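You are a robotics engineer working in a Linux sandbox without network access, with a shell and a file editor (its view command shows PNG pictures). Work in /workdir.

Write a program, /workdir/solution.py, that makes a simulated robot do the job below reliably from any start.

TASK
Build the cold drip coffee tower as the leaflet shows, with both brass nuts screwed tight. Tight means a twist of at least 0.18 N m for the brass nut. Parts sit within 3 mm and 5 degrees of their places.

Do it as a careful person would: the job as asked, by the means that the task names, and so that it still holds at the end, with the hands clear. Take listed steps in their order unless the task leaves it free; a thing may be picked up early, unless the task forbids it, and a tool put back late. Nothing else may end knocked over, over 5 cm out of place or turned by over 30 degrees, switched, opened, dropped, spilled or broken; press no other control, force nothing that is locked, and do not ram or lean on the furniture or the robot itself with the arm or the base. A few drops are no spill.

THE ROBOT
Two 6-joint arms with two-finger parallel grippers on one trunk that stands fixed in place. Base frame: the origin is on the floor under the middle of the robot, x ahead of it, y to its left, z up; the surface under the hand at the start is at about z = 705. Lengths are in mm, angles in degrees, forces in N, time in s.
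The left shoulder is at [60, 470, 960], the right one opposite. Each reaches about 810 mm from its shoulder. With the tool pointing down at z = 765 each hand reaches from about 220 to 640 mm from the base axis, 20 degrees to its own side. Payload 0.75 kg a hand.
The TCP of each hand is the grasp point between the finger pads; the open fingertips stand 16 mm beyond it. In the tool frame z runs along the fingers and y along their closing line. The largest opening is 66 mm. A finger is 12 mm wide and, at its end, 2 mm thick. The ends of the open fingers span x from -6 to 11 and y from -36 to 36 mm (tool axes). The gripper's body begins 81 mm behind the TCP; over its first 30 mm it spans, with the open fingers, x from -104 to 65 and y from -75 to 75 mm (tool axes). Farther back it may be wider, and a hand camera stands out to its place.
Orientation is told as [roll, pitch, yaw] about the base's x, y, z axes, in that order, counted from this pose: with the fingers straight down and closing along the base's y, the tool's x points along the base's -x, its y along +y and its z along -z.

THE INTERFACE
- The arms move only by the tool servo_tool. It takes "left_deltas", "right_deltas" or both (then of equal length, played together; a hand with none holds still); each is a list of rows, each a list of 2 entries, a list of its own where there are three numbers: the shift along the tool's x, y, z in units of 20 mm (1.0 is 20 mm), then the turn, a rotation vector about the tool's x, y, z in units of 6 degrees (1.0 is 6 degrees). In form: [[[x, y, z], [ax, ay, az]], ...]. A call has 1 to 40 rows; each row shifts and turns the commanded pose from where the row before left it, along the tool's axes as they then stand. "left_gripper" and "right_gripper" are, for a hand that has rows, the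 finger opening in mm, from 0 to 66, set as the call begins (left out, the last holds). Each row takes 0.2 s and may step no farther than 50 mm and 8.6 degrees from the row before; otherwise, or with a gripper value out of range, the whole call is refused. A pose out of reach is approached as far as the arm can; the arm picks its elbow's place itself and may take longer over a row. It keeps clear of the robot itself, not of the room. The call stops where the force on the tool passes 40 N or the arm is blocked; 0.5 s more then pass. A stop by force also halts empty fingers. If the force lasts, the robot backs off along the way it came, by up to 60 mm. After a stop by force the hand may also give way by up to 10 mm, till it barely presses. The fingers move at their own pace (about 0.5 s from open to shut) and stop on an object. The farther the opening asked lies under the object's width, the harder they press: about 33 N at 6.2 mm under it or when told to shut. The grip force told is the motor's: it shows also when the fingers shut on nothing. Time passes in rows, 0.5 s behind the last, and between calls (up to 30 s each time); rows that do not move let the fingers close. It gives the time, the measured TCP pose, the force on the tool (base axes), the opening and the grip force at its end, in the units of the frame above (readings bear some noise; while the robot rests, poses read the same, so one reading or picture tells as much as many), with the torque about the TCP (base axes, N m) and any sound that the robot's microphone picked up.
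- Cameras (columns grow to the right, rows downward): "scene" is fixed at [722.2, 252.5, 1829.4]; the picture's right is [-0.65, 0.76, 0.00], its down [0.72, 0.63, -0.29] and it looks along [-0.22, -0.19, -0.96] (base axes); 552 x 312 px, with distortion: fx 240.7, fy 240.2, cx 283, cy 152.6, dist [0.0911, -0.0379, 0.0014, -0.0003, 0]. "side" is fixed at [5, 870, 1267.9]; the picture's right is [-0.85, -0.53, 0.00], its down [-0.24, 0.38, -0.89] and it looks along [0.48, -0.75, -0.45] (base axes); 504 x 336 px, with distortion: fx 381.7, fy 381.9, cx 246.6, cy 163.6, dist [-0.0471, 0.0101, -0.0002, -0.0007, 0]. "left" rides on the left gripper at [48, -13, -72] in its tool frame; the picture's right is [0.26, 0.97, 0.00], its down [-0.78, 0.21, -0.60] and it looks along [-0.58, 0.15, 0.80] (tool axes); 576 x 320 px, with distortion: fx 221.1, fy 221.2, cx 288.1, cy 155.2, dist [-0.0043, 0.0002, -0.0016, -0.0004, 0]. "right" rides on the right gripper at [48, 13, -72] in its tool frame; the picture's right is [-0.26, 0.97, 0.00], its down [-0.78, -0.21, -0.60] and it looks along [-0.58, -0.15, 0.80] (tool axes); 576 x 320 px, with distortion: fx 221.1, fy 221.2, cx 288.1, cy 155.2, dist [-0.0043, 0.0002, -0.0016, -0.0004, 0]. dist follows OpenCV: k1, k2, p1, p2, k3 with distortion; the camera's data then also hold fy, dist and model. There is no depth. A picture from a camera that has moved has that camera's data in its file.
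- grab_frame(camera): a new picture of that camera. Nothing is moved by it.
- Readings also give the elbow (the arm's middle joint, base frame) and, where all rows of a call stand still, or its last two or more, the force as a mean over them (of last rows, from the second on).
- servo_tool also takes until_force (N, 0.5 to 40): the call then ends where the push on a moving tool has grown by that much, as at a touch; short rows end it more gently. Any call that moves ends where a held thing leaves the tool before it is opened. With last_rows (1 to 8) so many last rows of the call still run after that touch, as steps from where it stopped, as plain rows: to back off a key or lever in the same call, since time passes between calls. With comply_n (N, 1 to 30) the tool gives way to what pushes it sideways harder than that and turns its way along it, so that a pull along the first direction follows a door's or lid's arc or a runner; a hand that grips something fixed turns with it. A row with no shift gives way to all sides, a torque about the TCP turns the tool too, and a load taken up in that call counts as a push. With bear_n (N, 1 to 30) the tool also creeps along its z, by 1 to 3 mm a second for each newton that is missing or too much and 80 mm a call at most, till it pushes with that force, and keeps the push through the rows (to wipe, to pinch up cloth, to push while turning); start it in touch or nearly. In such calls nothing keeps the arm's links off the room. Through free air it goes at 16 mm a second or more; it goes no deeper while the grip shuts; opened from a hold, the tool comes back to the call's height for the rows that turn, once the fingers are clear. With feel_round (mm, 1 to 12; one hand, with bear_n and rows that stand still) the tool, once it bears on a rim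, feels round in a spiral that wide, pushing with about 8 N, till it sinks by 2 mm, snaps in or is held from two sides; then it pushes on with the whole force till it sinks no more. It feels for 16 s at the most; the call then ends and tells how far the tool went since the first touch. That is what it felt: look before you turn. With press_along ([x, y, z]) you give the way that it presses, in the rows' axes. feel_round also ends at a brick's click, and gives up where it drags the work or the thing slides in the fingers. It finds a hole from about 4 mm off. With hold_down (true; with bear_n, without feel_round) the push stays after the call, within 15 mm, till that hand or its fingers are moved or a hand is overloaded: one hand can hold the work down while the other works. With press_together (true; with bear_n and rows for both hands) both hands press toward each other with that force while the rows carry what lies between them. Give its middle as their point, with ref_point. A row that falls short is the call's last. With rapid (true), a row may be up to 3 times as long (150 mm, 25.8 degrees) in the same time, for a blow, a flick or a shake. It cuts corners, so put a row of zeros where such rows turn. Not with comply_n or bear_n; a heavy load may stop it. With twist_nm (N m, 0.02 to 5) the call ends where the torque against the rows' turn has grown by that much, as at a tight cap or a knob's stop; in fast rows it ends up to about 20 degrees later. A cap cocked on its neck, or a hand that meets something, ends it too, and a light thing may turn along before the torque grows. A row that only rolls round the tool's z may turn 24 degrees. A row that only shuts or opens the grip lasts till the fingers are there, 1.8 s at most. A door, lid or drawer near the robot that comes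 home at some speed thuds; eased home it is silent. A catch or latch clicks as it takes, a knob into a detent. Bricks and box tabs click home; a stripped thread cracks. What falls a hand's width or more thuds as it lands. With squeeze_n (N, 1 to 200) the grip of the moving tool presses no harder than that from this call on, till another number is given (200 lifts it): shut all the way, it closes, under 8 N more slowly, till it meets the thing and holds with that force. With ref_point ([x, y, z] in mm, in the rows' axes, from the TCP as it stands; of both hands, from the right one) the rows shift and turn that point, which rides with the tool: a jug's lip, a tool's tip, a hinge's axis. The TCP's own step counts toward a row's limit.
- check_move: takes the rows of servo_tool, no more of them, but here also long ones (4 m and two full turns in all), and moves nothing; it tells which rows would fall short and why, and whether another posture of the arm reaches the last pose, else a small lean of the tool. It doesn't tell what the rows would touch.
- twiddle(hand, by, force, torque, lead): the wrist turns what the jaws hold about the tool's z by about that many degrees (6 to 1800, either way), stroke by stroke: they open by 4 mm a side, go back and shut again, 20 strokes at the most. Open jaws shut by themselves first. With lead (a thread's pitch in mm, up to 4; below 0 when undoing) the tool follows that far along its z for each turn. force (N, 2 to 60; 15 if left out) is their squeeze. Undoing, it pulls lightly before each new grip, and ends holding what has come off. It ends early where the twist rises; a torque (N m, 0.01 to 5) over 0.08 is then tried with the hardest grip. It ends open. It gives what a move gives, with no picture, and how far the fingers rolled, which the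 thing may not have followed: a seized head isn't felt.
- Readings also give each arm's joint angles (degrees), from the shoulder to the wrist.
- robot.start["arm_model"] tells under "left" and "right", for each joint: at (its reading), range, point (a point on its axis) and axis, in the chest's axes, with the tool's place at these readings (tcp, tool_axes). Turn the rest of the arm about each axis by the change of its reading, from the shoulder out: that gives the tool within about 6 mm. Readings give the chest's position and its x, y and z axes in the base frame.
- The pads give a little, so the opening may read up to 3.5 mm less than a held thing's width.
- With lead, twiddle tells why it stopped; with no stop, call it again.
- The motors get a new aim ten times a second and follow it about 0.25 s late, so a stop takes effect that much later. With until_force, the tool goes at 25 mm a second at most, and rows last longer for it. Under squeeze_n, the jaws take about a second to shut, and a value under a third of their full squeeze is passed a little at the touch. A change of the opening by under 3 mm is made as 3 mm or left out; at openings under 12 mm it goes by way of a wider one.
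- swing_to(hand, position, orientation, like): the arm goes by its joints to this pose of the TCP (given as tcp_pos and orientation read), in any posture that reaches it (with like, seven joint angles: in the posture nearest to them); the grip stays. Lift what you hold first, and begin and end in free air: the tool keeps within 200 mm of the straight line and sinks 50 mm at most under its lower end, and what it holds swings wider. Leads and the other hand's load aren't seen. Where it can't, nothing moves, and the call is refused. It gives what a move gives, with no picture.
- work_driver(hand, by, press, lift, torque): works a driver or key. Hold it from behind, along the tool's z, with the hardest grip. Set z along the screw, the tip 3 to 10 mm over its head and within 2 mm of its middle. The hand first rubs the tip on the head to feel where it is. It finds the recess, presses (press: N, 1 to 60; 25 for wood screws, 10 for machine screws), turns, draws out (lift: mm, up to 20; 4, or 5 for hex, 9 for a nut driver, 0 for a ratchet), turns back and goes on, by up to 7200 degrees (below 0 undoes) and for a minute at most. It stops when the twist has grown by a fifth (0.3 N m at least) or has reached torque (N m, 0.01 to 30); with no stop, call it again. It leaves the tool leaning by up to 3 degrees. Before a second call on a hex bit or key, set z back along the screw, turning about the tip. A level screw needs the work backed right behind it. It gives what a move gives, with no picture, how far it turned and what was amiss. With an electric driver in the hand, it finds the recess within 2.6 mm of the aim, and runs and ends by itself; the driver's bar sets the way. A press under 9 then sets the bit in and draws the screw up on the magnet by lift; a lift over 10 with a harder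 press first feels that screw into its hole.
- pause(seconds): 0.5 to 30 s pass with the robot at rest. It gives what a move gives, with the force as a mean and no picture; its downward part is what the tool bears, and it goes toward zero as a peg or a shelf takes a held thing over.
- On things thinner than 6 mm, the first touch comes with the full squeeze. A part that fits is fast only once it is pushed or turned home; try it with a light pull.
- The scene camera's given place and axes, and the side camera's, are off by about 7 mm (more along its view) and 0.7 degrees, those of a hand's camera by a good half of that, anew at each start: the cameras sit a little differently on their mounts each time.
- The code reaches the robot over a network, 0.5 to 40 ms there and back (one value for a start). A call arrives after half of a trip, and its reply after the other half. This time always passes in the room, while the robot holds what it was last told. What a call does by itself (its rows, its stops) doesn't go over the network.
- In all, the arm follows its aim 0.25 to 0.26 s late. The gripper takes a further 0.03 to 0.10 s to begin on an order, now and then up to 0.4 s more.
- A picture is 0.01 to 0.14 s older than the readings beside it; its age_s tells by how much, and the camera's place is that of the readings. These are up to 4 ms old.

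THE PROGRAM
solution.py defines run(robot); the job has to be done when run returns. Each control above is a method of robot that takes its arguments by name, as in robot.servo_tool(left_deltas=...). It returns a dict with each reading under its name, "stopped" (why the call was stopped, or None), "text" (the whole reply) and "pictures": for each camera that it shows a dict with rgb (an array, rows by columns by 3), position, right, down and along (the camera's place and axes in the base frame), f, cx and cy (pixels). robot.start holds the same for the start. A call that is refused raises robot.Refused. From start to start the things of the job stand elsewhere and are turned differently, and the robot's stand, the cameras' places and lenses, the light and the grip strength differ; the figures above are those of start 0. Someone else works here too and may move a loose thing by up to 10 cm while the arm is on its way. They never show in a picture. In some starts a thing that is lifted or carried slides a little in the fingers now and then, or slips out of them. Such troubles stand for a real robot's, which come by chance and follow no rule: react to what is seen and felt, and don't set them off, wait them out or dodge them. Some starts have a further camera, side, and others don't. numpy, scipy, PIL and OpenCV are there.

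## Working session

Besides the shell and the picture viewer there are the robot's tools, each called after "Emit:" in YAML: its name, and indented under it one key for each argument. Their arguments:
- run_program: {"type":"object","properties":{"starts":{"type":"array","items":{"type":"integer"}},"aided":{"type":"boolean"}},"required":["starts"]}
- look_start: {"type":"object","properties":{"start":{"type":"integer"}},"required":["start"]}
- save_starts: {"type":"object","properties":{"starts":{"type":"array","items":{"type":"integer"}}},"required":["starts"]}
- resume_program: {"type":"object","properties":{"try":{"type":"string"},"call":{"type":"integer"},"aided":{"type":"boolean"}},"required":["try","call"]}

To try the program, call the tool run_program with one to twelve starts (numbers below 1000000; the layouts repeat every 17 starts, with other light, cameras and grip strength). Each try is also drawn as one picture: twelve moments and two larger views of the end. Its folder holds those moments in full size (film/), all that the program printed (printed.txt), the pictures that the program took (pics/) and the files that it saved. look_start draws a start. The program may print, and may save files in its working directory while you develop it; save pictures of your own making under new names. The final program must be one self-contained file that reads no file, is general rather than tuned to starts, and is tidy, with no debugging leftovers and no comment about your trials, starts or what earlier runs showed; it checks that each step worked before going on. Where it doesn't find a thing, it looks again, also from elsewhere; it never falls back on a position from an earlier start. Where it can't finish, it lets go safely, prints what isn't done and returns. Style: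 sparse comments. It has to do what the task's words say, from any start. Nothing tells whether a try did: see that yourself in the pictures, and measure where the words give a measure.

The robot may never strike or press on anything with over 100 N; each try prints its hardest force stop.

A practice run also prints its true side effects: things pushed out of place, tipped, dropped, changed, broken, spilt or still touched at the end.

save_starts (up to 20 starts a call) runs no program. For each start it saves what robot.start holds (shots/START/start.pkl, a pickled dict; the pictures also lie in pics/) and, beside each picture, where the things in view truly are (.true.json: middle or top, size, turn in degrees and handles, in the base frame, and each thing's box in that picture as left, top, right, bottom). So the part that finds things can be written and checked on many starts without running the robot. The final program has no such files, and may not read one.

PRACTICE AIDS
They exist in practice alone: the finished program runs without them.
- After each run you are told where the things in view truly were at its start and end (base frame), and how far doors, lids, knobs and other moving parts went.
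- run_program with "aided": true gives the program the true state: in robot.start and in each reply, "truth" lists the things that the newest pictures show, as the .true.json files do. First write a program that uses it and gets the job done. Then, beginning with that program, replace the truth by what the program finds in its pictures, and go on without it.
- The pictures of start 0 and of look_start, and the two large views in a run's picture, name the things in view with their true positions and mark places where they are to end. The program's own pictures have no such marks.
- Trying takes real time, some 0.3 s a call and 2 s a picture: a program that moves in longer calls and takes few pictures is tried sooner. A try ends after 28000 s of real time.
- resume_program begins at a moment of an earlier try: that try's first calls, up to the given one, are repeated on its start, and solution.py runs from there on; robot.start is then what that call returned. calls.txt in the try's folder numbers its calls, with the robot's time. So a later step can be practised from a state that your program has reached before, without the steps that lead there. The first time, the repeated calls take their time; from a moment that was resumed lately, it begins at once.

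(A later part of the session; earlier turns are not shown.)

```bash
cd /workdir && cat src/g_cell.py src/k_hands.py src/y_run.py
```

```text
# ---------------------------------------------------------------- the two arms in the room

class Cell:
    """The arms, what is known of the room, and moves that keep clear of it."""

    def __init__(self, robot):
        self.arms = []
        self.arms += [Arm(robot, name, self.arms) for name in ("left", "right")]
        self.things, self.fixtures, self.views = [], list(TRUNK), []
        self.lost, self.tried = [], []

    def other(self, arm):
        return self.arms[arm is self.arms[0]]

    def obstacles(self, *leave):
        held = [arm.held for arm in self.arms]
        return [b for b in self.things + self.fixtures if b not in leave and b not in held]

    def outfit(self, arm):
        """The balls of the hand and of what it holds."""
        hand = hand_balls(arm.opening, arm.side)
        return hand if arm.held is None else np.vstack([hand, carried(arm.hold, arm.held.shape.balls())])

    def room(self, arm, postures, hand, bodies, both=True):
        """The least gap in each posture; to the other arm it counts 25 mm less."""
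        balls = np.array([arm_balls(arm, q, hand) for q in postures])
        least = gaps(balls, bodies).min(1)
        if both:
            other = self.other(arm)
            theirs = arm_balls(other, other.q, self.outfit(other))[::2]
            for k, mine in enumerate(balls[:, ::2]):
                least[k] = min(least[k], apart(mine, theirs) - 25)
        return least

    def route(self, arm, start, goal, margin=18.0):
        """Postures that lead to the goal through free air."""
        hand, bodies = self.outfit(arm), self.obstacles()
        ends = self.room(arm, [start, goal], hand, bodies)
        lever = np.array([500, 500, 450, 200, 220, 110.0])

        def free(a, b):
            qs = np.linspace(a, b, int(norm((b - a) * lever) / 14) + 2)
            need = np.minimum.reduce([np.full(len(qs), margin)] +
                                     [gap - 1.5 + 0.08 * norm((qs - q) * lever, axis=1) for q, gap in zip((start, goal), ends)])
            return (self.room(arm, qs, hand, bodies) >= need).all()

        if free(start, goal):
            return [goal]
        nodes = []
        for q, up, back in itertools.product((start, goal), (0, 40, 90, 160, 240), (0, 50, 120)):
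            T = arm.fk(q)
            inward = unit((arm.shoulder - T[:3, 3]) * [1, 1, 0])
            nodes += [arm.ik(shifted(T, up * EZ + back * way)) for way in (inward, -T[:3, 2] * [1, 1, 0])[:1 + (back > 0)]]
        for share in DICE.uniform(0, 1, 50):
            nodes.append(start + (goal - start) * share + rad([0, -20, 5, 0, 0, 0]) + DICE.normal(size=6) * rad(14))
        nodes = [q for q in nodes if q is not None and arm.slack(q) > 0]
        nodes = np.array([start, goal] + [q for q, gap in zip(nodes, self.room(arm, nodes, hand, bodies)) if gap > margin])
        costs, known = norm((nodes[:, None] - nodes) * lever, axis=2) + 40, set()
        costs[0, 1] = costs[1, 0] = np.inf
        for _ in range(400):
            before = dijkstra(costs, indices=0, return_predecessors=True)[1]
            if before[1] < 0:
                break
            path = [1]
            while path[0]:
                path.insert(0, before[path[0]])
            for edge in zip(path, path[1:]):
                if edge not in known and not free(*nodes[list(edge)]):
                    costs[edge] = costs[edge[::-1]] = np.inf
                    break
                known.add(edge)
            else:
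                return list(nodes[path[1:]])
        raise Trouble(f"the {arm.name} arm finds no free way")

    def raised(self, arm, q):
        """The posture lifted till the hand and its load clear all that may stand on the table."""
        T, balls = arm.fk(q), self.outfit(arm)
        up = TABLE + 125 - (apply(T, balls[:, :3])[:, 2] - balls[:, 3]).min()
        high = arm.ik(shifted(T, up * EZ))
        usable = up > 15 and high is not None and arm.slack(high) > 0
        return high if usable and self.room(arm, [high], balls, self.obstacles())[0] > 18 else q

    def travel(self, arm, goal):
        if arm.astray():
            say("    astray")  # DEV
            arm.anchor()
        stops = [arm.q, goal]
        if norm((arm.fk(goal) - arm.T)[:2, 3]) > 110:
            stops[1:1] = [self.raised(arm, q) for q in stops]
        arm.follow([q for a, b in zip(stops, stops[1:]) if (a != b).any() for q in self.route(arm, a, b)] or [goal])

    def park(self, arm):
        goal = arm.ik(arm.hand_pose(*PARK))
        if abs(goal - arm.q).max() > rad(5):
            self.travel(arm, goal)
            arm.anchor()

    def survey(self):
        """Looks over the table with both hands and calibrates the arms on those pictures."""
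        for arm in self.arms:
            arm.anchor()
            if arm.T[2, 3] < 1000:
                arm.line(shifted(arm.T, (1010 - arm.T[2, 3]) * EZ), 25)
            arm.follow([arm.ik(arm.hand_pose(*PARK))])
        for arm in self.arms:
            for place in SURVEY:
                arm.follow([arm.ik(arm.hand_pose(*place))], rest=2)
                self.views.append(arm.look())
            arm.follow([arm.ik(arm.hand_pose(*PARK))])
        counts = calibrate(self.arms, self.views)
        for arm in self.arms:
            arm.anchor()
            arm.wood = wood_tone([view for view in self.views if view.chain is arm])
        return counts

    def overview(self):
        """New pictures of the whole table."""
        views = []
        for arm in self.arms:
            if arm.held is None:
                self.park(self.other(arm))
                arm.grip(OPEN, 1)
                for place in SURVEY:
                    views += self.look_from(arm, [arm.ik(shifted(arm.hand_pose(*place), up * EZ)) for up in (-20, 30, 80)])
        return views

    def look_from(self, arm, postures):
        """A picture from the first of these postures that can be reached, if any."""
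        for q in postures:
            if q is not None and arm.slack(q) > 0 and self.room(arm, [q], self.outfit(arm), self.obstacles())[0] > 25:
                try:
                    route = self.route(arm, arm.q, q)
                except Trouble:
                    continue
                arm.follow(route, rest=2)
                return [arm.look()]
        return []

    def look_at(self, point, distance=260, elevations=(58, 75, 42)):
        """Pictures of a place from four sides, taken by the nearer free hand."""
        arm = min((arm for arm in self.arms if arm.held is None), key=lambda arm: norm(arm.shoulder - point))
        if self.other(arm).held is None:
            self.park(self.other(arm))
        arm.grip(OPEN, 1)
        views, home = [], np.arctan2(*(arm.shoulder - point)[1::-1])
        for azimuth in home + rad([-90, 0, 90, 180]):
            aside = np.array(list(itertools.product(rad([0, -35, 35]), rad(elevations))))
            directions = [heading_to(azimuth + a, e) for a, e in aside]
            posts = [(abs(aside[k] - aside[0]).sum() + more / 200 + 0.3 * abs(q - arm.q).sum() + abs(q[3]) / 2, q)
                     for more in (0, 70) for q, k, gap in viewpoints(self, arm, point, directions, distance + more)
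                     if gap > 30]
            views += self.look_from(arm, [q for _, q in sorted(posts, key=lambda p: p[0])[:3]])
        for view in views:
            view.hidden = hand_solids(self.other(arm))
        return views

    def seek(self, kinds, views):
        """Finds things of these kinds on the table and looks closer at those in doubt."""
        found = find(kinds, views, self.things)
        say("  seek", [(b.kind, b.middle.round(), round(deg(b.tilt)), round(b.merit, 2)) for b in found if len(kinds) < 5 or b.merit < 1.5])  # DEV
        self.things += found
        doubtful = [b for b in found if b.merit <= SURE]
        for body in doubtful:
            views += self.look_at(body.middle)
        self.things = [b for b in self.things if b not in doubtful]
        self.things += [b for b in find([b.kind for b in doubtful], views, self.things) if b.merit > LIKELY]
        say("  again", [(b.kind, b.middle.round(), round(deg(b.tilt)), round(b.merit, 2)) for b in self.things if b not in found])  # DEV

    def take_stock(self, kinds):
        """Finds all the things and what else stands in the way."""
        for attempt in range(3):
            missing = list((collections.Counter(kinds) - collections.Counter(b.kind for b in self.things)).elements())
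            if set(missing) <= {"board"} and attempt:
                break
            if attempt == 2:
                raise Trouble("not found: " + ", ".join(missing))
            self.views += self.overview() if attempt else []
            self.seek(missing, self.views)
        self.fixtures.append(Body("clutter", np.eye(4), Clutter(self.views, self.things)))
        for body in self.things:
            if body.kind in SOCKETS and body.tilt < rad(8):
                self.fixtures.append(Body("socket", body.T, SOCKETS[body.kind]))
        self.views = [next(view for view in self.views if view.chain is arm) for arm in self.arms]

    def find_again(self, part, floors=()):
        """Looks for a part near where it was last, on the table or at these heights, then over the whole table."""
        others, last = [b for b in self.things if b is not part], part.middle

        def best(views, plans):
            found = [b for plan, floor in plans for b in find([part.kind], views, others, plan, floor, np.inf)]
            say("  found", [(b.kind, b.middle.round(), round(deg(b.tilt)), round(b.merit, 2)) for b in found])  # DEV
            return max(found, key=lambda b: b.merit, default=None)

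        views = self.look_at(np.r_[last[:2], np.mean([TABLE, *floors]) + 30])
        for plan, enough in ((patch(last, 170 + part.shape.radius), LIKELY), (PLAN, 1.0)):
            if plan is PLAN:
                views += self.overview()
            guess = best(views, [(plan, TABLE)] + [(patch(last, 130), floor) for floor in floors]) if views else None
            if guess is not None:
                part.T = guess.T
                views += self.look_at(guess.middle, 165 + part.shape.radius, (45, 58, 32))
                heights = [floor for floor in (TABLE, *floors) if abs(floor - guess.floor) < 40]
                guess = best(views, [(patch(guess.middle, 50 + part.shape.radius), floor) for floor in heights])
            keep(views, [guess] * (guess is not None), others)  # DEV
            if guess is not None and guess.merit > enough:
                part.T = guess.T
                if part.kind in ("sleeve", "shelf") and part.T[2, 2] < 0:
                    part.T = part.T @ pose(2 * part.shape.middle, rx(np.pi))
                return
        part.T = shifted(part.T, last - part.middle)
        raise Trouble(f"the {part.kind} is nowhere to be seen")


# ---------------------------------------------------------------- picking and setting down

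HOVER = pose((12, 0, -65))
Plan = collections.namedtuple("Plan", "merit part arm style grasp goal")


def rising(T):
    return [shifted(T, up * EZ) for up in (0, 50, 25)]


class Hands(Cell):
    """Picks things up and lets them go."""

    def comfort(self, arm, part, style, chosen, poses, picking=False):
        """For each chosen grasp, the best turn about the part's axis and the ease with the part at all these poses."""
        tools = [spin(a) @ style.grasps[k] for k in chosen for a in style.turns]
        stations = [(T, np.eye(4)) for T in poses] + [(poses[0], pose(HOVER[:3, 3] * k)) for k in (1, 0.5)] * picking
        bodies, least = self.obstacles(part), np.full(len(tools), 14.0)
        for T, back in stations:
            live = np.flatnonzero(least > -8)
            least[live] = np.minimum(least[live], ease(self, arm, [T @ tools[k] @ back for k in live],
                                                       style.opening, bodies, Body(part.kind, T)))
        outward = unit((poses[0][:3, 3] - arm.shoulder) * [1, 1, 0])
        least += [0.8 * (poses[0] @ G)[:3, 0] @ -outward for G in tools]
        for tried, k in itertools.product(self.tried * picking, np.flatnonzero(least > 0)):
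            x = difference(poses[0] @ tools[k], tried)
            least[k] *= 0.4 if norm(x[:3]) < 20 and norm(x[3:]) < rad(22) else 1
        least = least.reshape(len(chosen), -1)
        return style.turns[least.argmax(1)], least.max(1)

    def planner(self, part, style):
        """Gives a function that finds the best way to take the part through goal poses."""
        every = np.arange(len(style.grasps))
        picks = [(arm, *self.comfort(arm, part, style, every, rising(part.T), picking=True)) for arm in self.arms]

        def plan(goals):
            plans = [Plan(-99, part, None, style, None, None)]
            for arm, here, first in picks:
                live = np.flatnonzero(first > -2)
                if len(live):
                    there, second = self.comfort(arm, part, style, live, goals)
                    worst = np.minimum(first[live], second)
                    k = np.argmax(worst + 3 * np.minimum(worst - 4, 0) + 0.15 * (first[live] + second) - style.costs[live])
                    plans.append(Plan(worst[k], part, arm, style, spin(here[live[k]]) @ style.grasps[live[k]],
                                      goals[0] @ spin(there[k] - here[live[k]])))
            return max(plans, key=lambda p: p.merit)

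        return plan

    def refit(self, part, view):
        """Places a resting part anew by one picture; tells whether it is still about there."""
        before = part.T
        loose = part.tilt > rad(2)
        axes = part.T[:3, :3]
        fit([freedom([part], (3, 3, 1.2), (0, 0, 0)),
             freedom([part], (0, 0, 0), (3 if loose else 0.5,) * 2 + (1.5 * (part.kind == "shelf"),), axes)],
            [view], self.things, 14, [view])
        say("    refit", part.kind, part.middle - apply(before, part.shape.middle), round(part.score, 2), part.seen)  # DEV
        keep([view], [part], self.things)  # DEV
        if part.score < 0.35:
            part.T = before
        return part.score >= 0.35

    def pick(self, plan, lift=45.0):
        _, part, arm, style, G, _ = plan
        self.park(self.other(arm))
        self.tried.append(part.T @ G)
        arm.grip(style.opening, 4)
        self.travel(arm, arm.reach(part.T @ G @ HOVER))
        arm.send([], 1)
        arm.learn(part.T @ G @ HOVER)
        self.lost.append(part)
        if not self.refit(part, arm.look()):
            raise Trouble(f"the {part.kind} is not where it was")
        tips = carried(part.T @ G, hand_balls(style.opening, arm.side))
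        T = shifted(part.T @ G, np.clip(1 - gaps(tips, [], floor=lowest(part)).min(), 0, 4) * EZ)
        x = difference(arm.T, T @ HOVER)
        if norm(x[:3]) > 30 or norm(x[3:]) > rad(15):
            raise Trouble(f"the hand is not over the {part.kind}")
        arm.glide(T)
        for _ in range(2):
            if norm(arm.learn(T)) < 2:
                break
            arm.line(T @ pose((0, 0, -14)))
            arm.line(T, 6, T @ pose((0, 0, -14)))
        say("    at grasp", difference(arm.T, T)[:3], (T - part.T @ G)[2, 3])  # DEV
        if norm(difference(arm.T, T)[:3]) > 6:
            raise Trouble(f"the hand does not get to the {part.kind}")
        arm.grip(0, 8, squeeze_n=GRIPS[part.kind][3])
        say("    opening", arm.opening)  # DEV
        if abs(arm.opening + 1.2 - style.width) > 3:
            raise Trouble(f"the fingers missed the {part.kind}")
        arm.held, arm.hold, arm.style = part, inverse(arm.T) @ part.T, style
        self.lost.remove(part)
        start = arm.T
        arm.line(shifted(start, lift * EZ), 8)
        if (arm.T - start)[2, 3] < lift - 10:
            arm.line(start, 8)
            self.lost.append(part)
            self.release(arm)
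            raise Trouble(f"the {part.kind} does not come up freely")

    def release(self, arm):
        part = arm.held
        part.T = arm.T @ arm.hold
        arm.grip(arm.style.opening, 3)
        arm.held = None

    def set_down(self, arm, goal):
        """Lets the held part go at a resting pose, where it may still settle."""
        T = shifted(goal @ inverse(arm.hold), 2 * EZ)
        self.travel(arm, arm.reach(shifted(T, 43 * EZ)))
        arm.glide(T)
        self.lost.append(arm.held)
        self.release(arm)
        arm.line(arm.T @ HOVER)

    def free_places(self, part):
        """A few places on the boards with room for a part, the best first."""
        edge = np.array([112, 160]) - min(part.shape.radius, 45)
        places = [np.r_[apply(b.T, p)[:2], TABLE + 9] for b in self.things if b.kind == "board"
                  for p in lattice(160, 16) if (abs(p[:2]) < edge).all()]
        places = np.array(places or [np.r_[part.middle[:2], TABLE]])
        bodies = [b for b in self.obstacles(part) if b.kind != "board"]
        room = np.min([gaps(np.c_[places + z * EZ, 0 * places[:, 0]], bodies, 110, floor=0) for z in (5, 40, 80)], axis=0)
        chosen = []
        for count, arm in zip((5, 8), sorted(self.arms, key=lambda arm: norm(arm.shoulder - part.middle))):
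            reach = norm((places - arm.shoulder)[:, :2], axis=1)
            for k in np.argsort(0.25 * abs(reach - 400) + np.maximum(reach - 560, 0) - room):
                if len(chosen) < count and all(norm(places[k] - p) > 50 for p in chosen):
                    chosen.append(places[k])
        return chosen

    def rests(self, part):
        """Groups of poses in which a part can be set down: upright, else on its side, else turned as it is."""
        R, headings = part.T[:3, :3], rad(np.arange(0, 360, 45))
        if part.kind == "shelf":
            tiers = [[rz(a) @ levelled(part.T)[:3, :3] for a in rad([0, 30, -30, 60, -60, 90])]]
        else:
            # A flat part that is let go on its rim, leaning a little, falls onto its foot.
            sides = [ry(rad(tilt)) for tilt in ((78, 90) if part.shape.height < 20 else (90,))] + [R]
            tiers = [[np.eye(3)] * (part.kind != "valve")] + [[rz(a) @ side for a in headings] for side in sides]
        bodies, balls = self.obstacles(part), part.shape.balls()
        for turns, place in itertools.product(tiers, self.free_places(part)):
            poses = [resting(part.kind, place, R) for R in turns]
            yield [T for T in poses if gaps(carried(shifted(T, 6 * EZ), balls), bodies).min() > 2]

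    def rearrangement(self, part, goals):
        """A plan that sets a part down where it is easier to take on to the goals, if there is one."""
        start, (usual, spare) = part.T, styles(part.kind)
        planners = [self.planner(part, style) for style in (usual, spare)]
        for poses in self.rests(part):
            plans = [plan(rising(T)) for T in poses for plan in planners]
            for plan in sorted([p for p in plans if p.merit > 0], key=lambda p: -p.merit)[:3]:
                part.T = plan.goal
                onward = part.tilt > rad(115) or self.planner(part, usual)(goals).merit > 3
                part.T = start
                if onward:
                    return plan
        return None

    def put_aside(self, arm):
        """Sets the held part down on a free place."""
        style = arm.style._replace(grasps=[inverse(arm.hold)])
        for T in itertools.chain.from_iterable(self.rests(arm.held)):
            (turn,), (merit,) = self.comfort(arm, arm.held, style, [0], rising(T))
            if merit > 0:
                return self.set_down(arm, T @ spin(turn))
        raise Trouble(f"there is no place for the {arm.held.kind}")

    def post(self, arm, points, postures, distance=160.0):
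        """Sends the other arm to watch these points from the side; gives it, or None if there is no room."""
        watcher, target = self.other(arm), points.mean(0)
        sample = next(v for v in self.views if v.chain is watcher)
        own = unit((arm.camera(arm.told)[:3, 3] - target) * [1, 1, 0])
        directions = [heading_to(a, e) for a in rad(np.arange(0, 360, 20)) for e in rad([14, 28, 45])]
        screens = [b for b in self.things if b is not arm.held] + hand_solids(arm)
        theirs = np.vstack([arm_balls(arm, q, self.outfit(arm))[::2] for q in postures])
        for distance in (distance, distance + 50):
            posts = []
            clear = [~np.any([b.blocks(points, target + d * distance) for b in screens], axis=0) for d in directions]
            for q, k, gap in viewpoints(self, watcher, target, directions, distance):
                gap = min(gap, apart(arm_balls(watcher, q, self.outfit(watcher))[::2], theirs) - 25) if gap > 5 else gap
                if gap > 5:
                    seen = (clear[k] & sample.sees(sample.project(points, watcher.fk(q) @ watcher.mount)[0])).mean()
                    posts.append((30 * seen + 12 * abs(np.cross(own, directions[k])[2]) + 0.4 * min(gap, 25)
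                                  - 10 * abs(directions[k][2] - 0.35) - abs(q[3]) - 0.5 * abs(q[5]), q))
            for _, q in sorted(posts, key=lambda p: -p[0])[:3]:
                try:
                    route = self.route(watcher, watcher.q, q)
                except Trouble:
                    continue
                watcher.grip(OPEN, 1)
                watcher.follow(route, rest=2)
                return watcher
        return None


def run(robot):
    builder = Builder(robot)
    try:
        builder.build()
    except Exception as trouble:
        builder.give_up()
        print(f"Stopped: {trouble}. Not done: " + (", ".join(s.kind for s in STACK[len(builder.slots):]) or "parking"))
```

```bash
cd /workdir && cat dev/rec.py dev/full.py; cat tools/load.py tools/tslide.py tools/sum.sh; ls runs | tail -20
```

```text
import sys, pickle, time as _time, traceback, os, io, glob
np.set_printoptions(precision=2, suppress=True, linewidth=220)
class Recorder:
    def __init__(s, robot, n=0):
        s.robot, s.start, s.Refused, s.n = robot, robot.start, robot.Refused, n
        s.f = open('log.pkl', 'wb'); pickle.dump(robot.start, s.f); s.last = robot.start; s.truth = robot.start.get('truth', []); s.t = robot.start['time']
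    def __getattr__(s, name):
        if name.startswith('__'): raise AttributeError(name)
        def f(**k):
            s.n += 1
            try: r = getattr(s.robot, name)(**k)
            except s.Refused as e:
                pickle.dump((name, k, str(e)), s.f); raise
            pickle.dump((name, k, {a:b for a,b in r.items() if a!='pictures'}), s.f); s.f.flush(); s.last = r
            if r.get('stopped'): print('  STOP', s.n, r['stopped'], '|', r['text'][-200:].replace('\n',' '), flush=True)
            elif any(w in r.get('text','').lower() for w in ('sound','heard','thud','click','crack')): print('  SOUND', s.n, [l for l in r['text'].split('\n') if any(w in l.lower() for w in ('sound','heard','thud','click','crack'))], flush=True)
            if 'truth' in r: s.truth = r['truth']
            if 'time' in r: s.t = r['time']
            return r
        return f
KIND={'amber jar':'jar','jar strainer':'strainer','grounds cup':'cup','stemmed filter':'filter','drip spreader':'spreader','water tank':'tank','needle valve':'valve','tank lid':'lid','tower shelf':'shelf','brass sleeve':'sleeve','brass nut':'nut','drip tower base':'base','glassware board':'board','tower parts board':'board'}
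def true_body(t):
    k=KIND[t['name']];return Body(k,pose([t['centre'][0],t['centre'][1],t['centre'][2]-t['size'][2]/2 if k!='board' else 705],rz(rad(t['yaw']))))
class _P(pickle.Pickler):
    def persistent_id(s,o):
        if isinstance(o,type) and globals().get(o.__name__) is o: return ('c',o.__name__)
        if isinstance(o,Recorder): return ('r',)
        if isinstance(o,Shape):
            for k,v in SHAPES.items():
                if v is o: return ('s',k)
class _U(pickle.Unpickler):
    def persistent_load(s,p):
        return globals().get(p[1]) if p[0]=='c' else s.robot if p[0]=='r' else SHAPES[p[1]]
def _get(v): return {k:x for k,x in v.__dict__.items() if k not in('smooth','ridges')}
def _set(v,d): v.__dict__.update(d);v.ridges=None;v.smooth=cv2.GaussianBlur(v.rgb.astype(np.float32),(0,0),0.5)
View.__getstate__=_get;View.__setstate__=_set
def dump(o,name):
    with open(name,'wb') as f:_P(f).dump(o)
def load(name,robot=None):
    with open(name,'rb') as f:
        u=_U(f);u.robot=robot;return u.load()
KEPT=[];ROBOT=[None]
def say(*a):
    print(f'{ROBOT[0].n:4d}' if ROBOT[0] else '',*[round(float(x),2) if isinstance(x,(float,np.floating)) else x for x in a],flush=True)
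def keep(views,bodies,others):
    if not ROBOT[0]: return
    vs=[copy.copy(v) for v in views]
    for v in vs: c=v.chain;v.chain=Chain.__new__(Chain);v.chain.__dict__.update({k:x for k,x in c.__dict__.items() if k not in('arms','robot','held')})
    dump((ROBOT[0].n,vs,[Body(b.kind,b.T) for b in bodies],[Body(b.kind,b.T,b.shape) for b in others if b not in bodies]),f'kept{ROBOT[0].n:04d}.pkl')
def troubled(cell,t):
    print(f'!! TROUBLE call {ROBOT[0].n} t {ROBOT[0].t:.0f}: {t} @',' > '.join(f.name for f in traceback.extract_tb(t.__traceback__)[1:]),flush=True)
    if not isinstance(t,Trouble): traceback.print_exception(t,file=sys.stdout)
    cell.n=ROBOT[0].n;dump(cell,f'ck_trouble{cell.n}.pkl')
def checkpoint(cell,name):
    cell.n=ROBOT[0].n;dump(cell,f'ck_{name}.pkl');print(f'== checkpoint {name} call {cell.n} t {ROBOT[0].t:.0f} cpu {_time.process_time():.0f}',flush=True)
def resume(robot,file):
    robot=ROBOT[0]=Recorder(robot);cell=load(glob.glob('/workdir/'+file)[0],robot);robot.n=getattr(cell,'n',0)
    for k,v in dict(tried=[],goal=None,setbacks=0).items(): cell.__dict__.setdefault(k,v)
    cell.fixtures=list(TRUNK)+[f for f in cell.fixtures if f.kind in('clutter','socket')]
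    for a in cell.arms: a.note(robot.start)
    for a in cell.arms: a.anchor()
    return cell
def seed(cell,TR):
    cell.things=[true_body(t) for t in TR]
    for b,t in zip(cell.things,TR):
        vs=sorted([v for v in cell.views if v.sees(v.project(b.middle[None])[0])[0]],key=lambda v:norm(v.T[:3,3]-b.middle))[:12]
        for _ in(0,1):fit([freedom([b],(4,4,1.5 if t['tilt'] else .3),(10,10,1) if t['tilt'] else (.1,.1,1))],vs,cell.things)
    cell.tower=[b for b in cell.things if b.kind=='base'];cell.level()
def quiet(): print('\n'+' '*2000)
def run(robot):
    robot=ROBOT[0]=Recorder(robot);cell=Builder(robot)
    try: cell.build();print('DONE',robot.t)
    except MISHAPS as t: traceback.print_exc(file=sys.stdout);cell.give_up();print('GAVE UP',t)
    except Exception: traceback.print_exc(file=sys.stdout)
    quiet()
import pickle,glob,os,sys,time
os.environ['OMP_NUM_THREADS']='1';os.environ['OPENBLAS_NUM_THREADS']='1'
import numpy as np
for f in sorted(glob.glob('/workdir/src/[a-y]_*.py')): exec(compile(open(f).read(),f,'exec'))
np.set_printoptions(precision=2,suppress=True,linewidth=220)
def old_views(run,pick=None):
    D=pickle.load(open(f'/workdir/runs/{run}/log.pkl','rb'));C={h:Chain(D['start'],h) for h in('left','right')}
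    P=[l for l in D['log'] if l['kind']=='pic' and l['cam'] in C]
    V=[View(l['pic'],C[l['cam']],C[l['cam']].read(l['read'],l['cam']),l['read'][l['cam']+'_opening']) for l in (P if pick is None else [P[i] for i in pick])]
    return D,C,V
def show_cal():
    x,s=calibrate.info
    for k in(0,12): print(' off',deg(x[k:k+6]),'+-',deg(s[k:k+6]),'mount',x[k+6:k+9],deg(x[k+9:k+12]),'+-',s[k+6:k+9],deg(s[k+9:k+12]))
    print(' play rms',deg(x[24:-1].reshape(-1,6).std(0)),'table',x[-1].round(2),s[-1].round(2))
def mont(ims,name,cols=4):
    ims=list(ims)
    while len(ims)%cols: ims.append(ims[0]*0)
    cv2.imwrite(name,np.vstack([np.hstack(ims[k:k+cols]) for k in range(0,len(ims),cols)])[:,:,::-1])
def draw(view,bodies,T=None,scale=4,crop=None,others=(),pad=14,size=None,gamma=1,dots=True):
    T=view.T if T is None else T
    U=[outline(b,view,T,list(bodies)+list(others)+list(getattr(view,'hidden',[])),2.)[1] for b in bodies];A=np.vstack(U)
    if crop is None or len(A)==0: l,t,r,b=0,0,*view.size
    if crop is True and len(A):
        c=(A.min(0)+A.max(0))/2;h=(A.max(0)-A.min(0)).max()/2+pad;l,t=c-h;r,b=c+h
    elif crop is not None and crop is not True: l,t,r,b=crop
    if size: scale=size/(r-l)
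    M=np.array([[scale,0,-l*scale],[0,scale,-t*scale]],float)
    src=view.rgb if gamma==1 else (255*(view.rgb/255.)**gamma).astype(np.uint8)
    im=cv2.warpAffine(src,M,(size,size) if size else (int((r-l)*scale),int((b-t)*scale)),flags=cv2.INTER_CUBIC)
    if dots:
      for k,u in enumerate(U):
        for p in (u-[l,t])*scale: cv2.circle(im,(int(p[0]*8),int(p[1]*8)),8,[(255,0,255),(0,255,0),(0,0,255),(255,0,0),(0,255,255)][k%5],-1,cv2.LINE_AA,3)
    return im
def run4():
    D,C,V=old_views('004_start13');cal=pickle.load(open('/workdir/runs/004_start13/cal.pkl','rb'))
    for c,(o,m) in zip(C.values(),cal[-2:]): c.offsets,c.mount=o,m
    for v,p in zip(V,cal): v.play=p;v.locate()
    return D,C,V
KIND={'amber jar':'jar','jar strainer':'strainer','grounds cup':'cup','stemmed filter':'filter','drip spreader':'spreader','water tank':'tank','needle valve':'valve','tank lid':'lid','tower shelf':'shelf','brass sleeve':'sleeve','brass nut':'nut','drip tower base':'base','glassware board':'board','tower parts board':'board'}
def true_body(t):
    k=KIND[t['name']];return Body(k,pose([t['centre'][0],t['centre'][1],t['centre'][2]-t['size'][2]/2 if k!='board' else 705],rz(rad(t['yaw']))))
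def read_log(run):
    f=open(glob.glob(f'/workdir/runs/{run}*/log.pkl')[0] if not os.path.exists(f'/workdir/runs/{run}/log.pkl') else f'/workdir/runs/{run}/log.pkl','rb');S=pickle.load(f);L=[]
    while True:
        try:L.append(pickle.load(f))
        except Exception:break
    return S,L
def log_views(run,n=None):
    S,L=read_log(run);C={h:Chain(S,h) for h in('left','right')};last=S;V=[];TR={}
    for name,k,r in L:
        if isinstance(r,str):continue
        if 'time' in r:last=r
        if name=='grab_frame' and k['camera'] in C:
            h=k['camera'];V.append(View(r['pictures'][h],C[h],C[h].read(last,h),last[h+'_opening']));V[-1].truth=r.get('truth')
            for t in r.get('truth',[]):
                if t['name'] in KIND: TR[t['name'],tuple(np.round(np.array(t['centre'])/10))]=t
            if len(V)==n:break
    return S,C,V,list(TR.values())
def check_truth(V,TR,kinds=('tank','strainer','shelf','cup','sleeve','filter','lid','spreader','base')):
    B=[true_body(t) for t in TR];o=[]
    for b,tt in zip(B,TR):
        if tt['tilt'] or b.kind not in kinds:continue
        vs=sorted([v for v in V if v.sees(v.project(b.middle[None])[0])[0]],key=lambda v:norm(v.T[:3,3]-b.middle))[:12]
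        m=b.middle;fit([freedom([b],(3,3,3),(.3,.3,1))],vs,B);o.append(f'{b.kind[:3]}{b.middle-m}'.replace('  ',' '))
    print('  ',*o)
exec(compile(open('/workdir/dev/rec.py').read(),'rec','exec'))
def offline_cell(run,cls=None):
    S,C,V,TR=log_views(run);_,L=read_log(run)
    class Fake: start=S
    r=Recorder.__new__(Recorder);r.__dict__.update(start=S)
    cell=(cls or Cell)(r);V=V[:12]+V[16:28] if len(V)==32 else V[:24]
    for v in V: v.chain=cell.arms[v.chain is C['right']]
    cell.views=V;f=f'/workdir/runs/{run}/M.pkl'
    global table_matches
    tm=table_matches
    if not os.path.exists(f): pickle.dump(tm(V),open(f,'wb'))
    table_matches=lambda v:pickle.load(open(f,'rb'))
    cell.counts=calibrate(cell.arms,V);table_matches=tm
    last=[x for x in L if not isinstance(x[2],str) and 'time' in x[2]][-1][2]
    for a in cell.arms:a.note(last)
    return cell,TR
def meridian(v,b,cam=None,s=.12,wide=36,x0=0,zr=None,gamma=.75):
    cam=v.T if cam is None else cam
    e=apply(inverse(b.T),cam[:3,3])-[x0,0,0];side=unit(np.cross(EZ,e));z0,z1=zr or (-4,b.shape.height+4)
    U,W=np.meshgrid(np.arange(-wide,wide,s),np.arange(z1,z0,-s));pts=U[...,None]*side+W[...,None]*EZ+[x0,0,0]
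    im=cv2.remap((255*(v.rgb/255.)**gamma).astype(np.uint8),v.project(apply(b.T,pts),cam)[0].astype(np.float32),None,cv2.INTER_CUBIC)
    o=im.copy()
    for a in range(-wide//5*5+5,wide,5):
        x=int((a+wide)/s);cv2.line(o,(x,0),(x,im.shape[0]),(0,255,0) if a%10 else (255,0,0),1)
        if a%10==0:cv2.putText(im,str(a),(x+2,12),0,.4,(0,0,255))
    for a in range(int(z0)//5*5+5,int(z1),5):
        y=int((z1-a)/s);cv2.line(o,(0,y),(im.shape[1],y),(0,255,0) if a%10 else (255,0,0),1)
        if a%10==0:cv2.putText(im,str(a),(2,y-2),0,.4,(0,0,255))
    return cv2.addWeighted(im,.7,o,.3,0),e
def rowimg(ims):
    h=max(i.shape[0] for i in ims);return np.hstack([np.pad(i,((0,h-i.shape[0]),(0,4),(0,0))) for i in ims])
def colimg(ims,name):
    w=max(i.shape[1] for i in ims);cv2.imwrite(name,np.vstack([np.pad(i,((0,4),(0,w-i.shape[1]),(0,0))) for i in ims])[:,:,::-1])
def hough(pairs,R,Z,s=.25,x0=0,vis=True):
    r,z=np.meshgrid(R,Z);H=np.zeros(r.shape);N=H+1e-9
    for v,b in pairs:
        g=[cv2.Sobel(v.smooth,-1,1-k,k,ksize=1) for k in(0,1)];eye=apply(inverse(b.T),v.T[:3,3]);h=np.zeros(r.shape);n=h.copy()
        for a in np.linspace(0,2*np.pi,60,endpoint=False):
            P=np.stack([x0+r*np.cos(a),r*np.sin(a),z],-1);uv=v.project(apply(b.T,P))[0];t=unit(v.project(apply(b.T,P+[-.1*np.sin(a),.1*np.cos(a),0]))[0]-uv)
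            gx,gy=[cv2.remap(x,uv.astype(np.float32),None,cv2.INTER_LINEAR) for x in g]
            m=norm(gx*t[...,1:]-gy*t[...,:1],axis=2);w=v.sees(uv)*1.
            if vis: w*=~b.shape.blocks(P.reshape(-1,3),eye,1.5).reshape(r.shape)
            h+=w*np.sqrt(m);n+=w
        H+=h;N+=n
    return H/(N+12)
def heat(H,R,Z,sh,px=10,x0=0):
    s=R[1]-R[0];k=px*s;im=cv2.applyColorMap(np.uint8(255*np.clip((H/H.max()-.25)/.75,0,1)),cv2.COLORMAP_INFERNO)[::-1,:,::-1]
    im=cv2.resize(np.ascontiguousarray(im),None,fx=k,fy=k,interpolation=cv2.INTER_CUBIC)
    for r,z,x in sh.rings:
        if x==x0:cv2.drawMarker(im,(int((r-R[0]+s/2)*px),int((Z[-1]-z+s/2)*px)),(0,255,255),0,7)
    return im
def peaks(H,R,Z,n=9):
    from scipy.ndimage import maximum_filter
    i,j=np.nonzero(H==maximum_filter(H,7));o=np.argsort(-H[i,j])[:n]
    return ' '.join(f'({R[j[k]]:.1f},{Z[i[k]]:.1f}|{H[i[k],j[k]]:.1f})' for k in o)
def kept(run,k): return load(glob.glob(f'/workdir/runs/{run}*/kept{k:04d}.pkl')[0])
def show_kept(run,ks,name,scale=1.5,cols=2,crop=None):
    ims=[]
    for k in ks:
        n,V,B,O=kept(run,k)
        for v in V:
            im=draw(v,B,v.fitted,scale,crop,O,gamma=.8);cv2.putText(im,f'{k} call {n} {v.chain.name}',(5,18),0,.6,(255,255,0),2);ims.append(im)
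    mont(ims,name,cols)
def lag_data(run):
    S,L=read_log(run);cell=load('ck/cell0.pkl');out=[];aim={};hist={}
    for n,(name,k,r) in enumerate(L):
        if isinstance(r,str):continue
        for a in cell.arms:
            h=a.name
            if name=='swing_to' and k['hand']==h:
                o=rad(k['orientation']);aim[h]=pose(k['position'],rz(o[2])@ry(o[1])@rx(o[0])@ry(np.pi));hist[h]=[]
            if name=='servo_tool' and h+'_deltas' in k and h in aim:
                qs=[]
                for s,t in k[h+'_deltas']:
                    aim[h]=aim[h]@pose(np.array(s)*20,rot(rad(np.array(t)*6)));qs.append(a.ik(aim[h]))
                if any(q is None for q in qs): continue
                q=a.read(r,h);out.append(dict(n=n,arm=h,q=q,cmd=np.array(qs),aim=aim[h],T=a.fk(q),load=a.load(q),r=r))
    return out
def survey_run(s): return f'012_start{s}' if s<6 else f'026_start{s}'
def truth(s):
    import json
    T={}
    for f in glob.glob(f'/workdir/shots/{s%17}/pics/*.true.json'):
        for t in json.load(open(f))['things']:
            if t['name'] in KIND: T[t['name'],tuple(t['centre'])]=t
    return list(T.values())
def cached_calibrate(s,cell):
    global table_matches
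    f=f'/workdir/ck/M{s}.pkl';tm=table_matches
    if not os.path.exists(f): pickle.dump(tm(cell.views),open(f,'wb'))
    M=pickle.load(open(f,'rb'));table_matches=lambda v:M
    c=calibrate(cell.arms,cell.views);table_matches=tm;return c,M
def raw_cell(s,cls=None):
    S,C,V,TR=log_views(survey_run(s));_,L=read_log(survey_run(s))
    r=Recorder.__new__(Recorder);r.__dict__.update(start=S)
    cell=(cls or Builder)(r);V=V[:12]+V[16:28] if len(V)==32 else V[:24]
    for v in V: v.chain=cell.arms[v.chain is C['right']]
    cell.views=V
    last=[x for x in L if not isinstance(x[2],str) and 'time' in x[2]][-1][2]
    for a in cell.arms:a.note(last)
    return cell,TR
def cal_error(cell,TR):
    B=[true_body(t) for t in TR];E=[]
    for b,tt in zip(B,TR):
        if tt['tilt'] or b.kind not in ('tank','strainer','shelf','cup','sleeve','lid','spreader','base','nut'):continue
        for arm in cell.arms:
            b=true_body(tt)
            vs=sorted([v for v in cell.views if v.chain is arm and v.sees(v.project(b.middle[None])[0])[0] and norm(v.T[:3,3]-b.middle)<480],key=lambda v:norm(v.T[:3,3]-b.middle))[:8]
            if len(vs)<3: continue
            m=b.middle;fit([freedom([b],(4,4,4),(.3,.3,1))],vs,[x for x in B if norm(x.middle-m)>1]);E.append(np.r_[b.middle-m,b.score])
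    E=np.array(E);return f'err mean {E[:,:3].mean(0)} sd {E[:,:3].std(0)} max {abs(E[:,:3]).max(0)} score {E[:,3].mean():.2f}'
def fresh(c):
    new=Builder.__new__(Builder)
    S=pickle.load(open('/workdir/runs/028_start34/log.pkl','rb'));r=Recorder.__new__(Recorder);r.__dict__.update(start=S)
    d=Builder(r).__dict__
    for k,v in d.items():
        if k not in c.__dict__: setattr(c,k,v)
    c.fixtures=d['fixtures']+[f for f in c.fixtures if f.kind in('clutter','socket')]
    return c
def stocked(s,near=True):
    f=f'/workdir/ck/stock{s}.pkl'
    if not os.path.exists(f):
        c=load(f'/workdir/ck/cal{s}.pkl');c.things=load(f'/workdir/ck/found{s}.pkl')
        for a in c.arms:a.wood=wood_tone([v for v in c.views if v.chain is a])
        c.fixtures=[Body("clutter",np.eye(4),Clutter(c.views,c.things))]+[Body("socket",b.T,SOCKETS[b.kind]) for b in c.things if b.kind in SOCKETS and b.tilt<rad(8)]
        c.views=[next(v for v in c.views if v.chain is a) for a in c.arms];dump(c,f)
    c=fresh(load(f));c.tower=[b for b in c.things if b.kind=='base'];c.slots=[];c.level()
    if near: c.tower[0].T=c.site()
    for a in c.arms: a.told=a.ik(a.hand_pose(*PARK))-a.offsets
    return c
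exec(open('/workdir/tools/load.py').read())
import re
def gauges(pat):
    for d in sorted(glob.glob(f'/workdir/runs/{pat}*')):
        ns=[]
        for l in open(d+'/printed.txt'):
            m=re.match(r'\s*(\d+)\s+off (gate|seat)',l)
            if m and int(m[1]) not in ns: ns.append(int(m[1]))
        for n in ns: yield d,n
if __name__=='__main__':
  t0=time.time();cnt=0
  for d,n in gauges(sys.argv[1]):
    _,V,B,O=load(f'{d}/kept{n:04d}.pkl');v=V[0];tool=v.T@inverse(v.chain.mount);part=B[-1];start=part.T;out=[]
    for slide in (0,-7,7,14,21):
        part.T=shifted(start,-slide*EZ)
        fit([freedom([part],(2.5,1.2,2.5),(1.5,4,1.2),tool[:3,:3],apply(tool,PINCH))],V,B[:-1]+O,14,V)
        out.append((part.seen*(part.score-.4),part.score,part.seen,(part.T-start)[2,3]))
    cnt+=1;alt=[o for o in out[1:] if abs(o[3]-out[0][3])>3]
    b=max(alt) if alt else None
    if b and b[0]>out[0][0]-4: print(d[-11:],n,part.kind,'null %.0f %.2f %d dz %.1f'%out[0],'alt %.0f %.2f %d dz %.1f'%b,flush=True)
  print(cnt,(time.time()-t0)/cnt)
#!/bin/sh
# usage: sum.sh NNN
for d in /workdir/runs/$1_start*; do echo "=== $d $(grep -E '^DONE|GAVE UP' $d/printed.txt | cut -c1-150) $(grep checkpoint $d/printed.txt | tail -1)"; grep -E "TROUBLE|SOUND|found|lost|astray|detour|Error|tight at" $d/printed.txt | sed 's/np.float64//g; s/array//g; s/the commanded pose is now the measured one//' | cut -c1-${2:-210}; done
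028_start40
028_start47
029_start38
030_start29
031_start19
031_start22
031_start24
031_start25
031_start26
031_start28
031_start31
031_start32
032_start33
032_start39
032_start42
032_start43
032_start44
032_start45
032_start49
032_start57
```

```bash
cd /workdir && cp -r src src_old8 && grep -n "sleeve plan" -A60 runs/032_start49/printed.txt | cut -c1-200 | sed -n 1,130p
```

```text
126: 280   sleeve plan 14.49 right [ 405.72 -304.79  755.31] 0.0 [-1.9  -3.28 68.7 ] 42.0
127- 286     refit sleeve [0.93 1.12 0.16] 0.64 119
128- 288     at grasp [-0.49 -0.82 -0.2 ] 0.0
129- 289     opening 17.4
130- 295     measured 0.72 0.75 231 [0.18 0.36 0.09]
131- 296       sink [ 1.5  -0.8   0.61]
132- 297       sink [0.67 0.49 0.08]
133- 298       sink [-0.23 -0.21 -0.41]
134- 300     measured 0.73 0.74 220 [0.18 0.37 0.08]
135- 300     off gate [ 0.14 -0.18  5.75] [ 0.33 -0.34  0.  ]
136- 303     measured 0.74 0.75 215 [0.17 0.36 0.08]
137- 303     off gate [-0.89  0.21 -5.77] [ 0.55 -0.24  0.  ]
138- 303     off seat [ -1.     0.33 102.23] [ 0.55 -0.24  0.  ]
139- 306     measured 0.73 0.77 168 [0.15 0.31 0.11]
140- 306     off seat [0.31 0.4  0.25] [-0.17  0.01 -0.  ]
141- 310     measured 0.73 0.81 164 [0.21 0.4  0.16]
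142- 310     placed [0.24 0.34 1.36] [-0.05  0.35 -0.  ]
143-== checkpoint 7 call 313 t 587 cpu 62
144: 313   sleeve plan 14.48 right [ 405.48 -189.7   755.31] 0.0 [-0.98 -3.66 68.7 ] 42.0
145- 317     refit sleeve [ 0.81  1.26 -0.14] 0.68 118
146- 319     at grasp [ 0.69 -0.65  1.76] 0.0
147- 320     opening 17.4
148- 326     measured 0.64 0.64 219 [0.44 0.19 0.07]
149- 327       sink [ 5.21  2.01 15.11]
150- 328       sink [-2.11 -2.65 -7.13]
151- 329       sink [-1.56 -1.5  -5.31]
152- 330       sink [-1.17 -1.59 -3.71]
153- 332     measured 0.52 0.61 220 [0.45 0.2  0.07]
154- 332     off gate [-1.14 -0.13  1.3 ] [-0.32  1.15 -0.  ]
155- 333       sink [-0.82 -0.49 -2.32]
156- 334       sink [ 0.09  0.19 -2.03]
157- 336     measured 0.47 0.61 227 [0.44 0.16 0.06]
158- 336     off gate [1.68 0.19 5.47] [-0.38 -1.03  0.  ]
159- 337       sink [-0.57 -0.74 -1.04]
160- 338       sink [0.62 0.18 0.07]
161- 340     measured 0.5 0.61 236 [0.33 0.16 0.06]
162- 340     off gate [3.74 1.12 6.93] [-0.06 -0.59 -0.  ]
163- 341       sink [ 1.6  -0.54 -0.02]
164- 342       sink [ 0.28 -0.73  0.88]
165- 343       sink [ 0.59 -0.25  0.47]
166- 345     measured 0.5 0.58 243 [0.28 0.15 0.06]
167- 345     off gate [ 2.97 -0.04  7.23] [-0.03 -0.85 -0.  ]
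168- 348     measured 0.5 0.58 248 [0.29 0.14 0.06]
169- 348     off gate [ 4.39 -0.98 -3.51] [ 0.1  -0.35  0.  ]
170- 348     off seat [  4.07  -0.8  104.49] [ 0.1  -0.35  0.  ]
171- 351     measured 0.61 0.46 140 [0.49 0.17 0.11]
172- 351     off seat [ 7.64 -3.36 16.86] [ 0.72 -2.01  0.01]
173- 354     measured 0.58 0.46 134 [0.56 0.19 0.09]
174- 354     off seat [ 9.46 -3.24 12.35] [ 0.32 -2.05 -0.  ]
175- 357     measured 0.59 0.48 136 [0.78 0.23 0.1 ]
176- 357     off seat [13.04 -2.3  12.61] [ 0.77 -3.94 -0.  ]
177- 360     measured 0.56 0.47 127 [0.68 0.2  0.1 ]
178- 360     off seat [13.73 -2.55 12.56] [ 0.08 -2.34  0.  ]
179- 363     measured 0.57 0.47 134 [0.5  0.15 0.11]
180- 363     off seat [16.52 -1.96 12.72] [ 0.94 -1.59  0.  ]
181- 366     measured 0.54 0.48 112 [0.46 0.14 0.12]
182- 366     off seat [15.25 -2.86 12.98] [ 0.95 -2.85  0.01]
183- 369     measured 0.56 0.47 112 [0.45 0.13 0.12]
184-!! TROUBLE call 369 t 661: the sleeve does not come down to its seat @ install > lay > lower
185- 382   resight 0.63 [-2.99 -5.92 -1.14] -0.09 [np.float64(0.57), np.float64(0.39), np.float64(0.62), np.float64(0.6), np.float64(0.73), np.float64(0.44), np.float64(0.68), np.float64(0.61)]
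186- 387     measured 0.62 0.47 180 [0.39 0.17 0.1 ]
187- 388       sink [-3.52  2.6  -1.13]
188- 389       sink [-2.48  0.36 -1.24]
189- 390       sink [ 0.6   0.9  -0.83]
190- 391       sink [-0.11  0.51  0.28]
191- 393     measured 0.62 0.46 191 [0.32 0.16 0.1 ]
192- 393     off gate [-8.98  3.53  4.2 ] [0.23 2.65 0.02]
193- 394       sink [-0.94 -0.12 -1.43]
194- 395       sink [ 0.45 -0.92  0.45]
195- 396       sink [-0.66  0.99 -0.24]
196- 397       sink [ 0.55  0.07 -0.95]
197- 399     measured 0.61 0.46 182 [0.34 0.15 0.1 ]
198- 399     off gate [ 3.1  -3.83  3.14] [-0.57  1.62 -0.  ]
199- 400       sink [ 0.4   0.   -0.01]
200- 402     measured 0.61 0.52 206 [0.33 0.15 0.08]
201- 402     off gate [6.25 0.27 4.18] [-0.04 -3.29  0.01]
202- 403       sink [-0.15 -0.78 -0.19]
203- 404       sink [-0.63  1.6  -0.  ]
204- 405       sink [-0.03  0.41  0.4 ]
--
236: 487   sleeve plan 3.79 right [ 355.52 -225.86  722.76] 89.57 [-6.08  1.63 67.1 ] 60.0
237- 492     refit sleeve [ 0.03 -0.73  0.45] 0.87 116
238- 494     at grasp [-0.18 -1.03  0.69] 4.0
239- 495     opening 17.5
240- 501     measured 0.66 0.77 185 [0.55 0.12 0.17]
241- 502       sink [-2.03  1.02 -1.11]
242- 503       sink [ 0.28 -0.07 -1.  ]
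243- 505     measured 0.67 0.83 186 [0.54 0.12 0.18]
244- 505     off gate [0.14 0.74 2.82] [-0.08  0.11  0.  ]
245- 508     measured 0.7 0.8 185 [0.55 0.13 0.2 ]
246- 508     off gate [ 0.07  0.56 -1.75] [-0.91  1.04  0.  ]
247- 508     stir (2, 3)
248- 511     measured 0.65 0.81 185 [0.56 0.12 0.2 ]
249- 511     off gate [ 0.52 -0.57 -8.85] [ 0.57  0.39 -0.  ]
250- 511     off seat [ 0.62 -0.54 99.15] [ 0.57  0.39 -0.  ]
251- 514     measured 0.63 0.76 138 [0.72 0.13 0.18]
252- 514     off seat [-0.32 -0.25 -0.21] [-0.55  0.23  0.  ]
253- 518     measured 0.58 0.74 145 [0.94 0.21 0.15]
254- 518     placed [-0.79 -0.28 -0.66] [ 0.04 -0.47  0.  ]
255-== checkpoint 8 call 521 t 912 cpu 96
256- 521   shelf plan 10.78 right [ 476.87 -303.76  718.08] 0.0 [ 3.  0. 18.] 0.0
257- 525     refit shelf [0.21 0.65 0.8 ] 0.82 251
258- 527     at grasp [-0.19 -0.35  0.42] 0.0
259- 528     opening 53.1
260- 534     measured 0.67 0.74 582 [0.04 0.09 0.1 ]
261- 535       sink [-0.44 -0.77  0.69]
262- 536       sink [0.05 0.64 1.78]
263- 538     measured 0.7 0.66 564 [0.05 0.09 0.11]
264- 538     off gate [0.29 0.64 7.58] [ 0.07  0.33 -0.06]
265- 541     measured 0.69 0.67 505 [0.05 0.1  0.12]
266- 541     off gate [-0.51  0.55 -7.45] [0.37 0.88 0.62]
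267- 541     off seat [-0.52  0.5  16.55] [0.37 0.88 0.62]
268- 544     measured 0.67 0.7 453 [0.05 0.1  0.12]
269- 544     off seat [0.36 0.53 2.42] [-0.84 -0.36 -0.33]
270- 547     measured 0.66 0.71 445 [0.05 0.1  0.12]
271- 547     off seat [0.52 0.68 1.22] [-0.84 -0.75 -0.15]
272- 551     measured 0.66 0.73 478 [0.05 0.12 0.15]
273- 551     placed [0.48 0.62 0.02] [-0.22  0.83  0.  ]
274-== checkpoint 9 call 554 t 971 cpu 104
275- 554   nut plan 13.09 right [ 348.61 -322.09  721.62] 0.0 [-0.07 -0.25 21.48] 20.0
276- 558     refit nut [ 0.63  1.17 -0.95] 0.72 80
277- 560     at grasp [0.78 0.13 0.55] 0.0
278- 561     opening 28.3
279- 567     measured 0.68 0.61 143 [0.25 0.3  0.24]
280- 568       sink [ 0.32 -1.13  2.29]
281- 569       sink [-0.67 -0.15 -0.14]
282- 571     measured 0.68 0.62 140 [0.24 0.26 0.22]
283- 571     off gate [-0.9  -1.25  6.63] [-1.71 -0.23 -0.02]
284- 572       sink [-0.15 -0.22  0.55]
285- 574     measured 0.7 0.6 142 [0.26 0.27 0.22]
```

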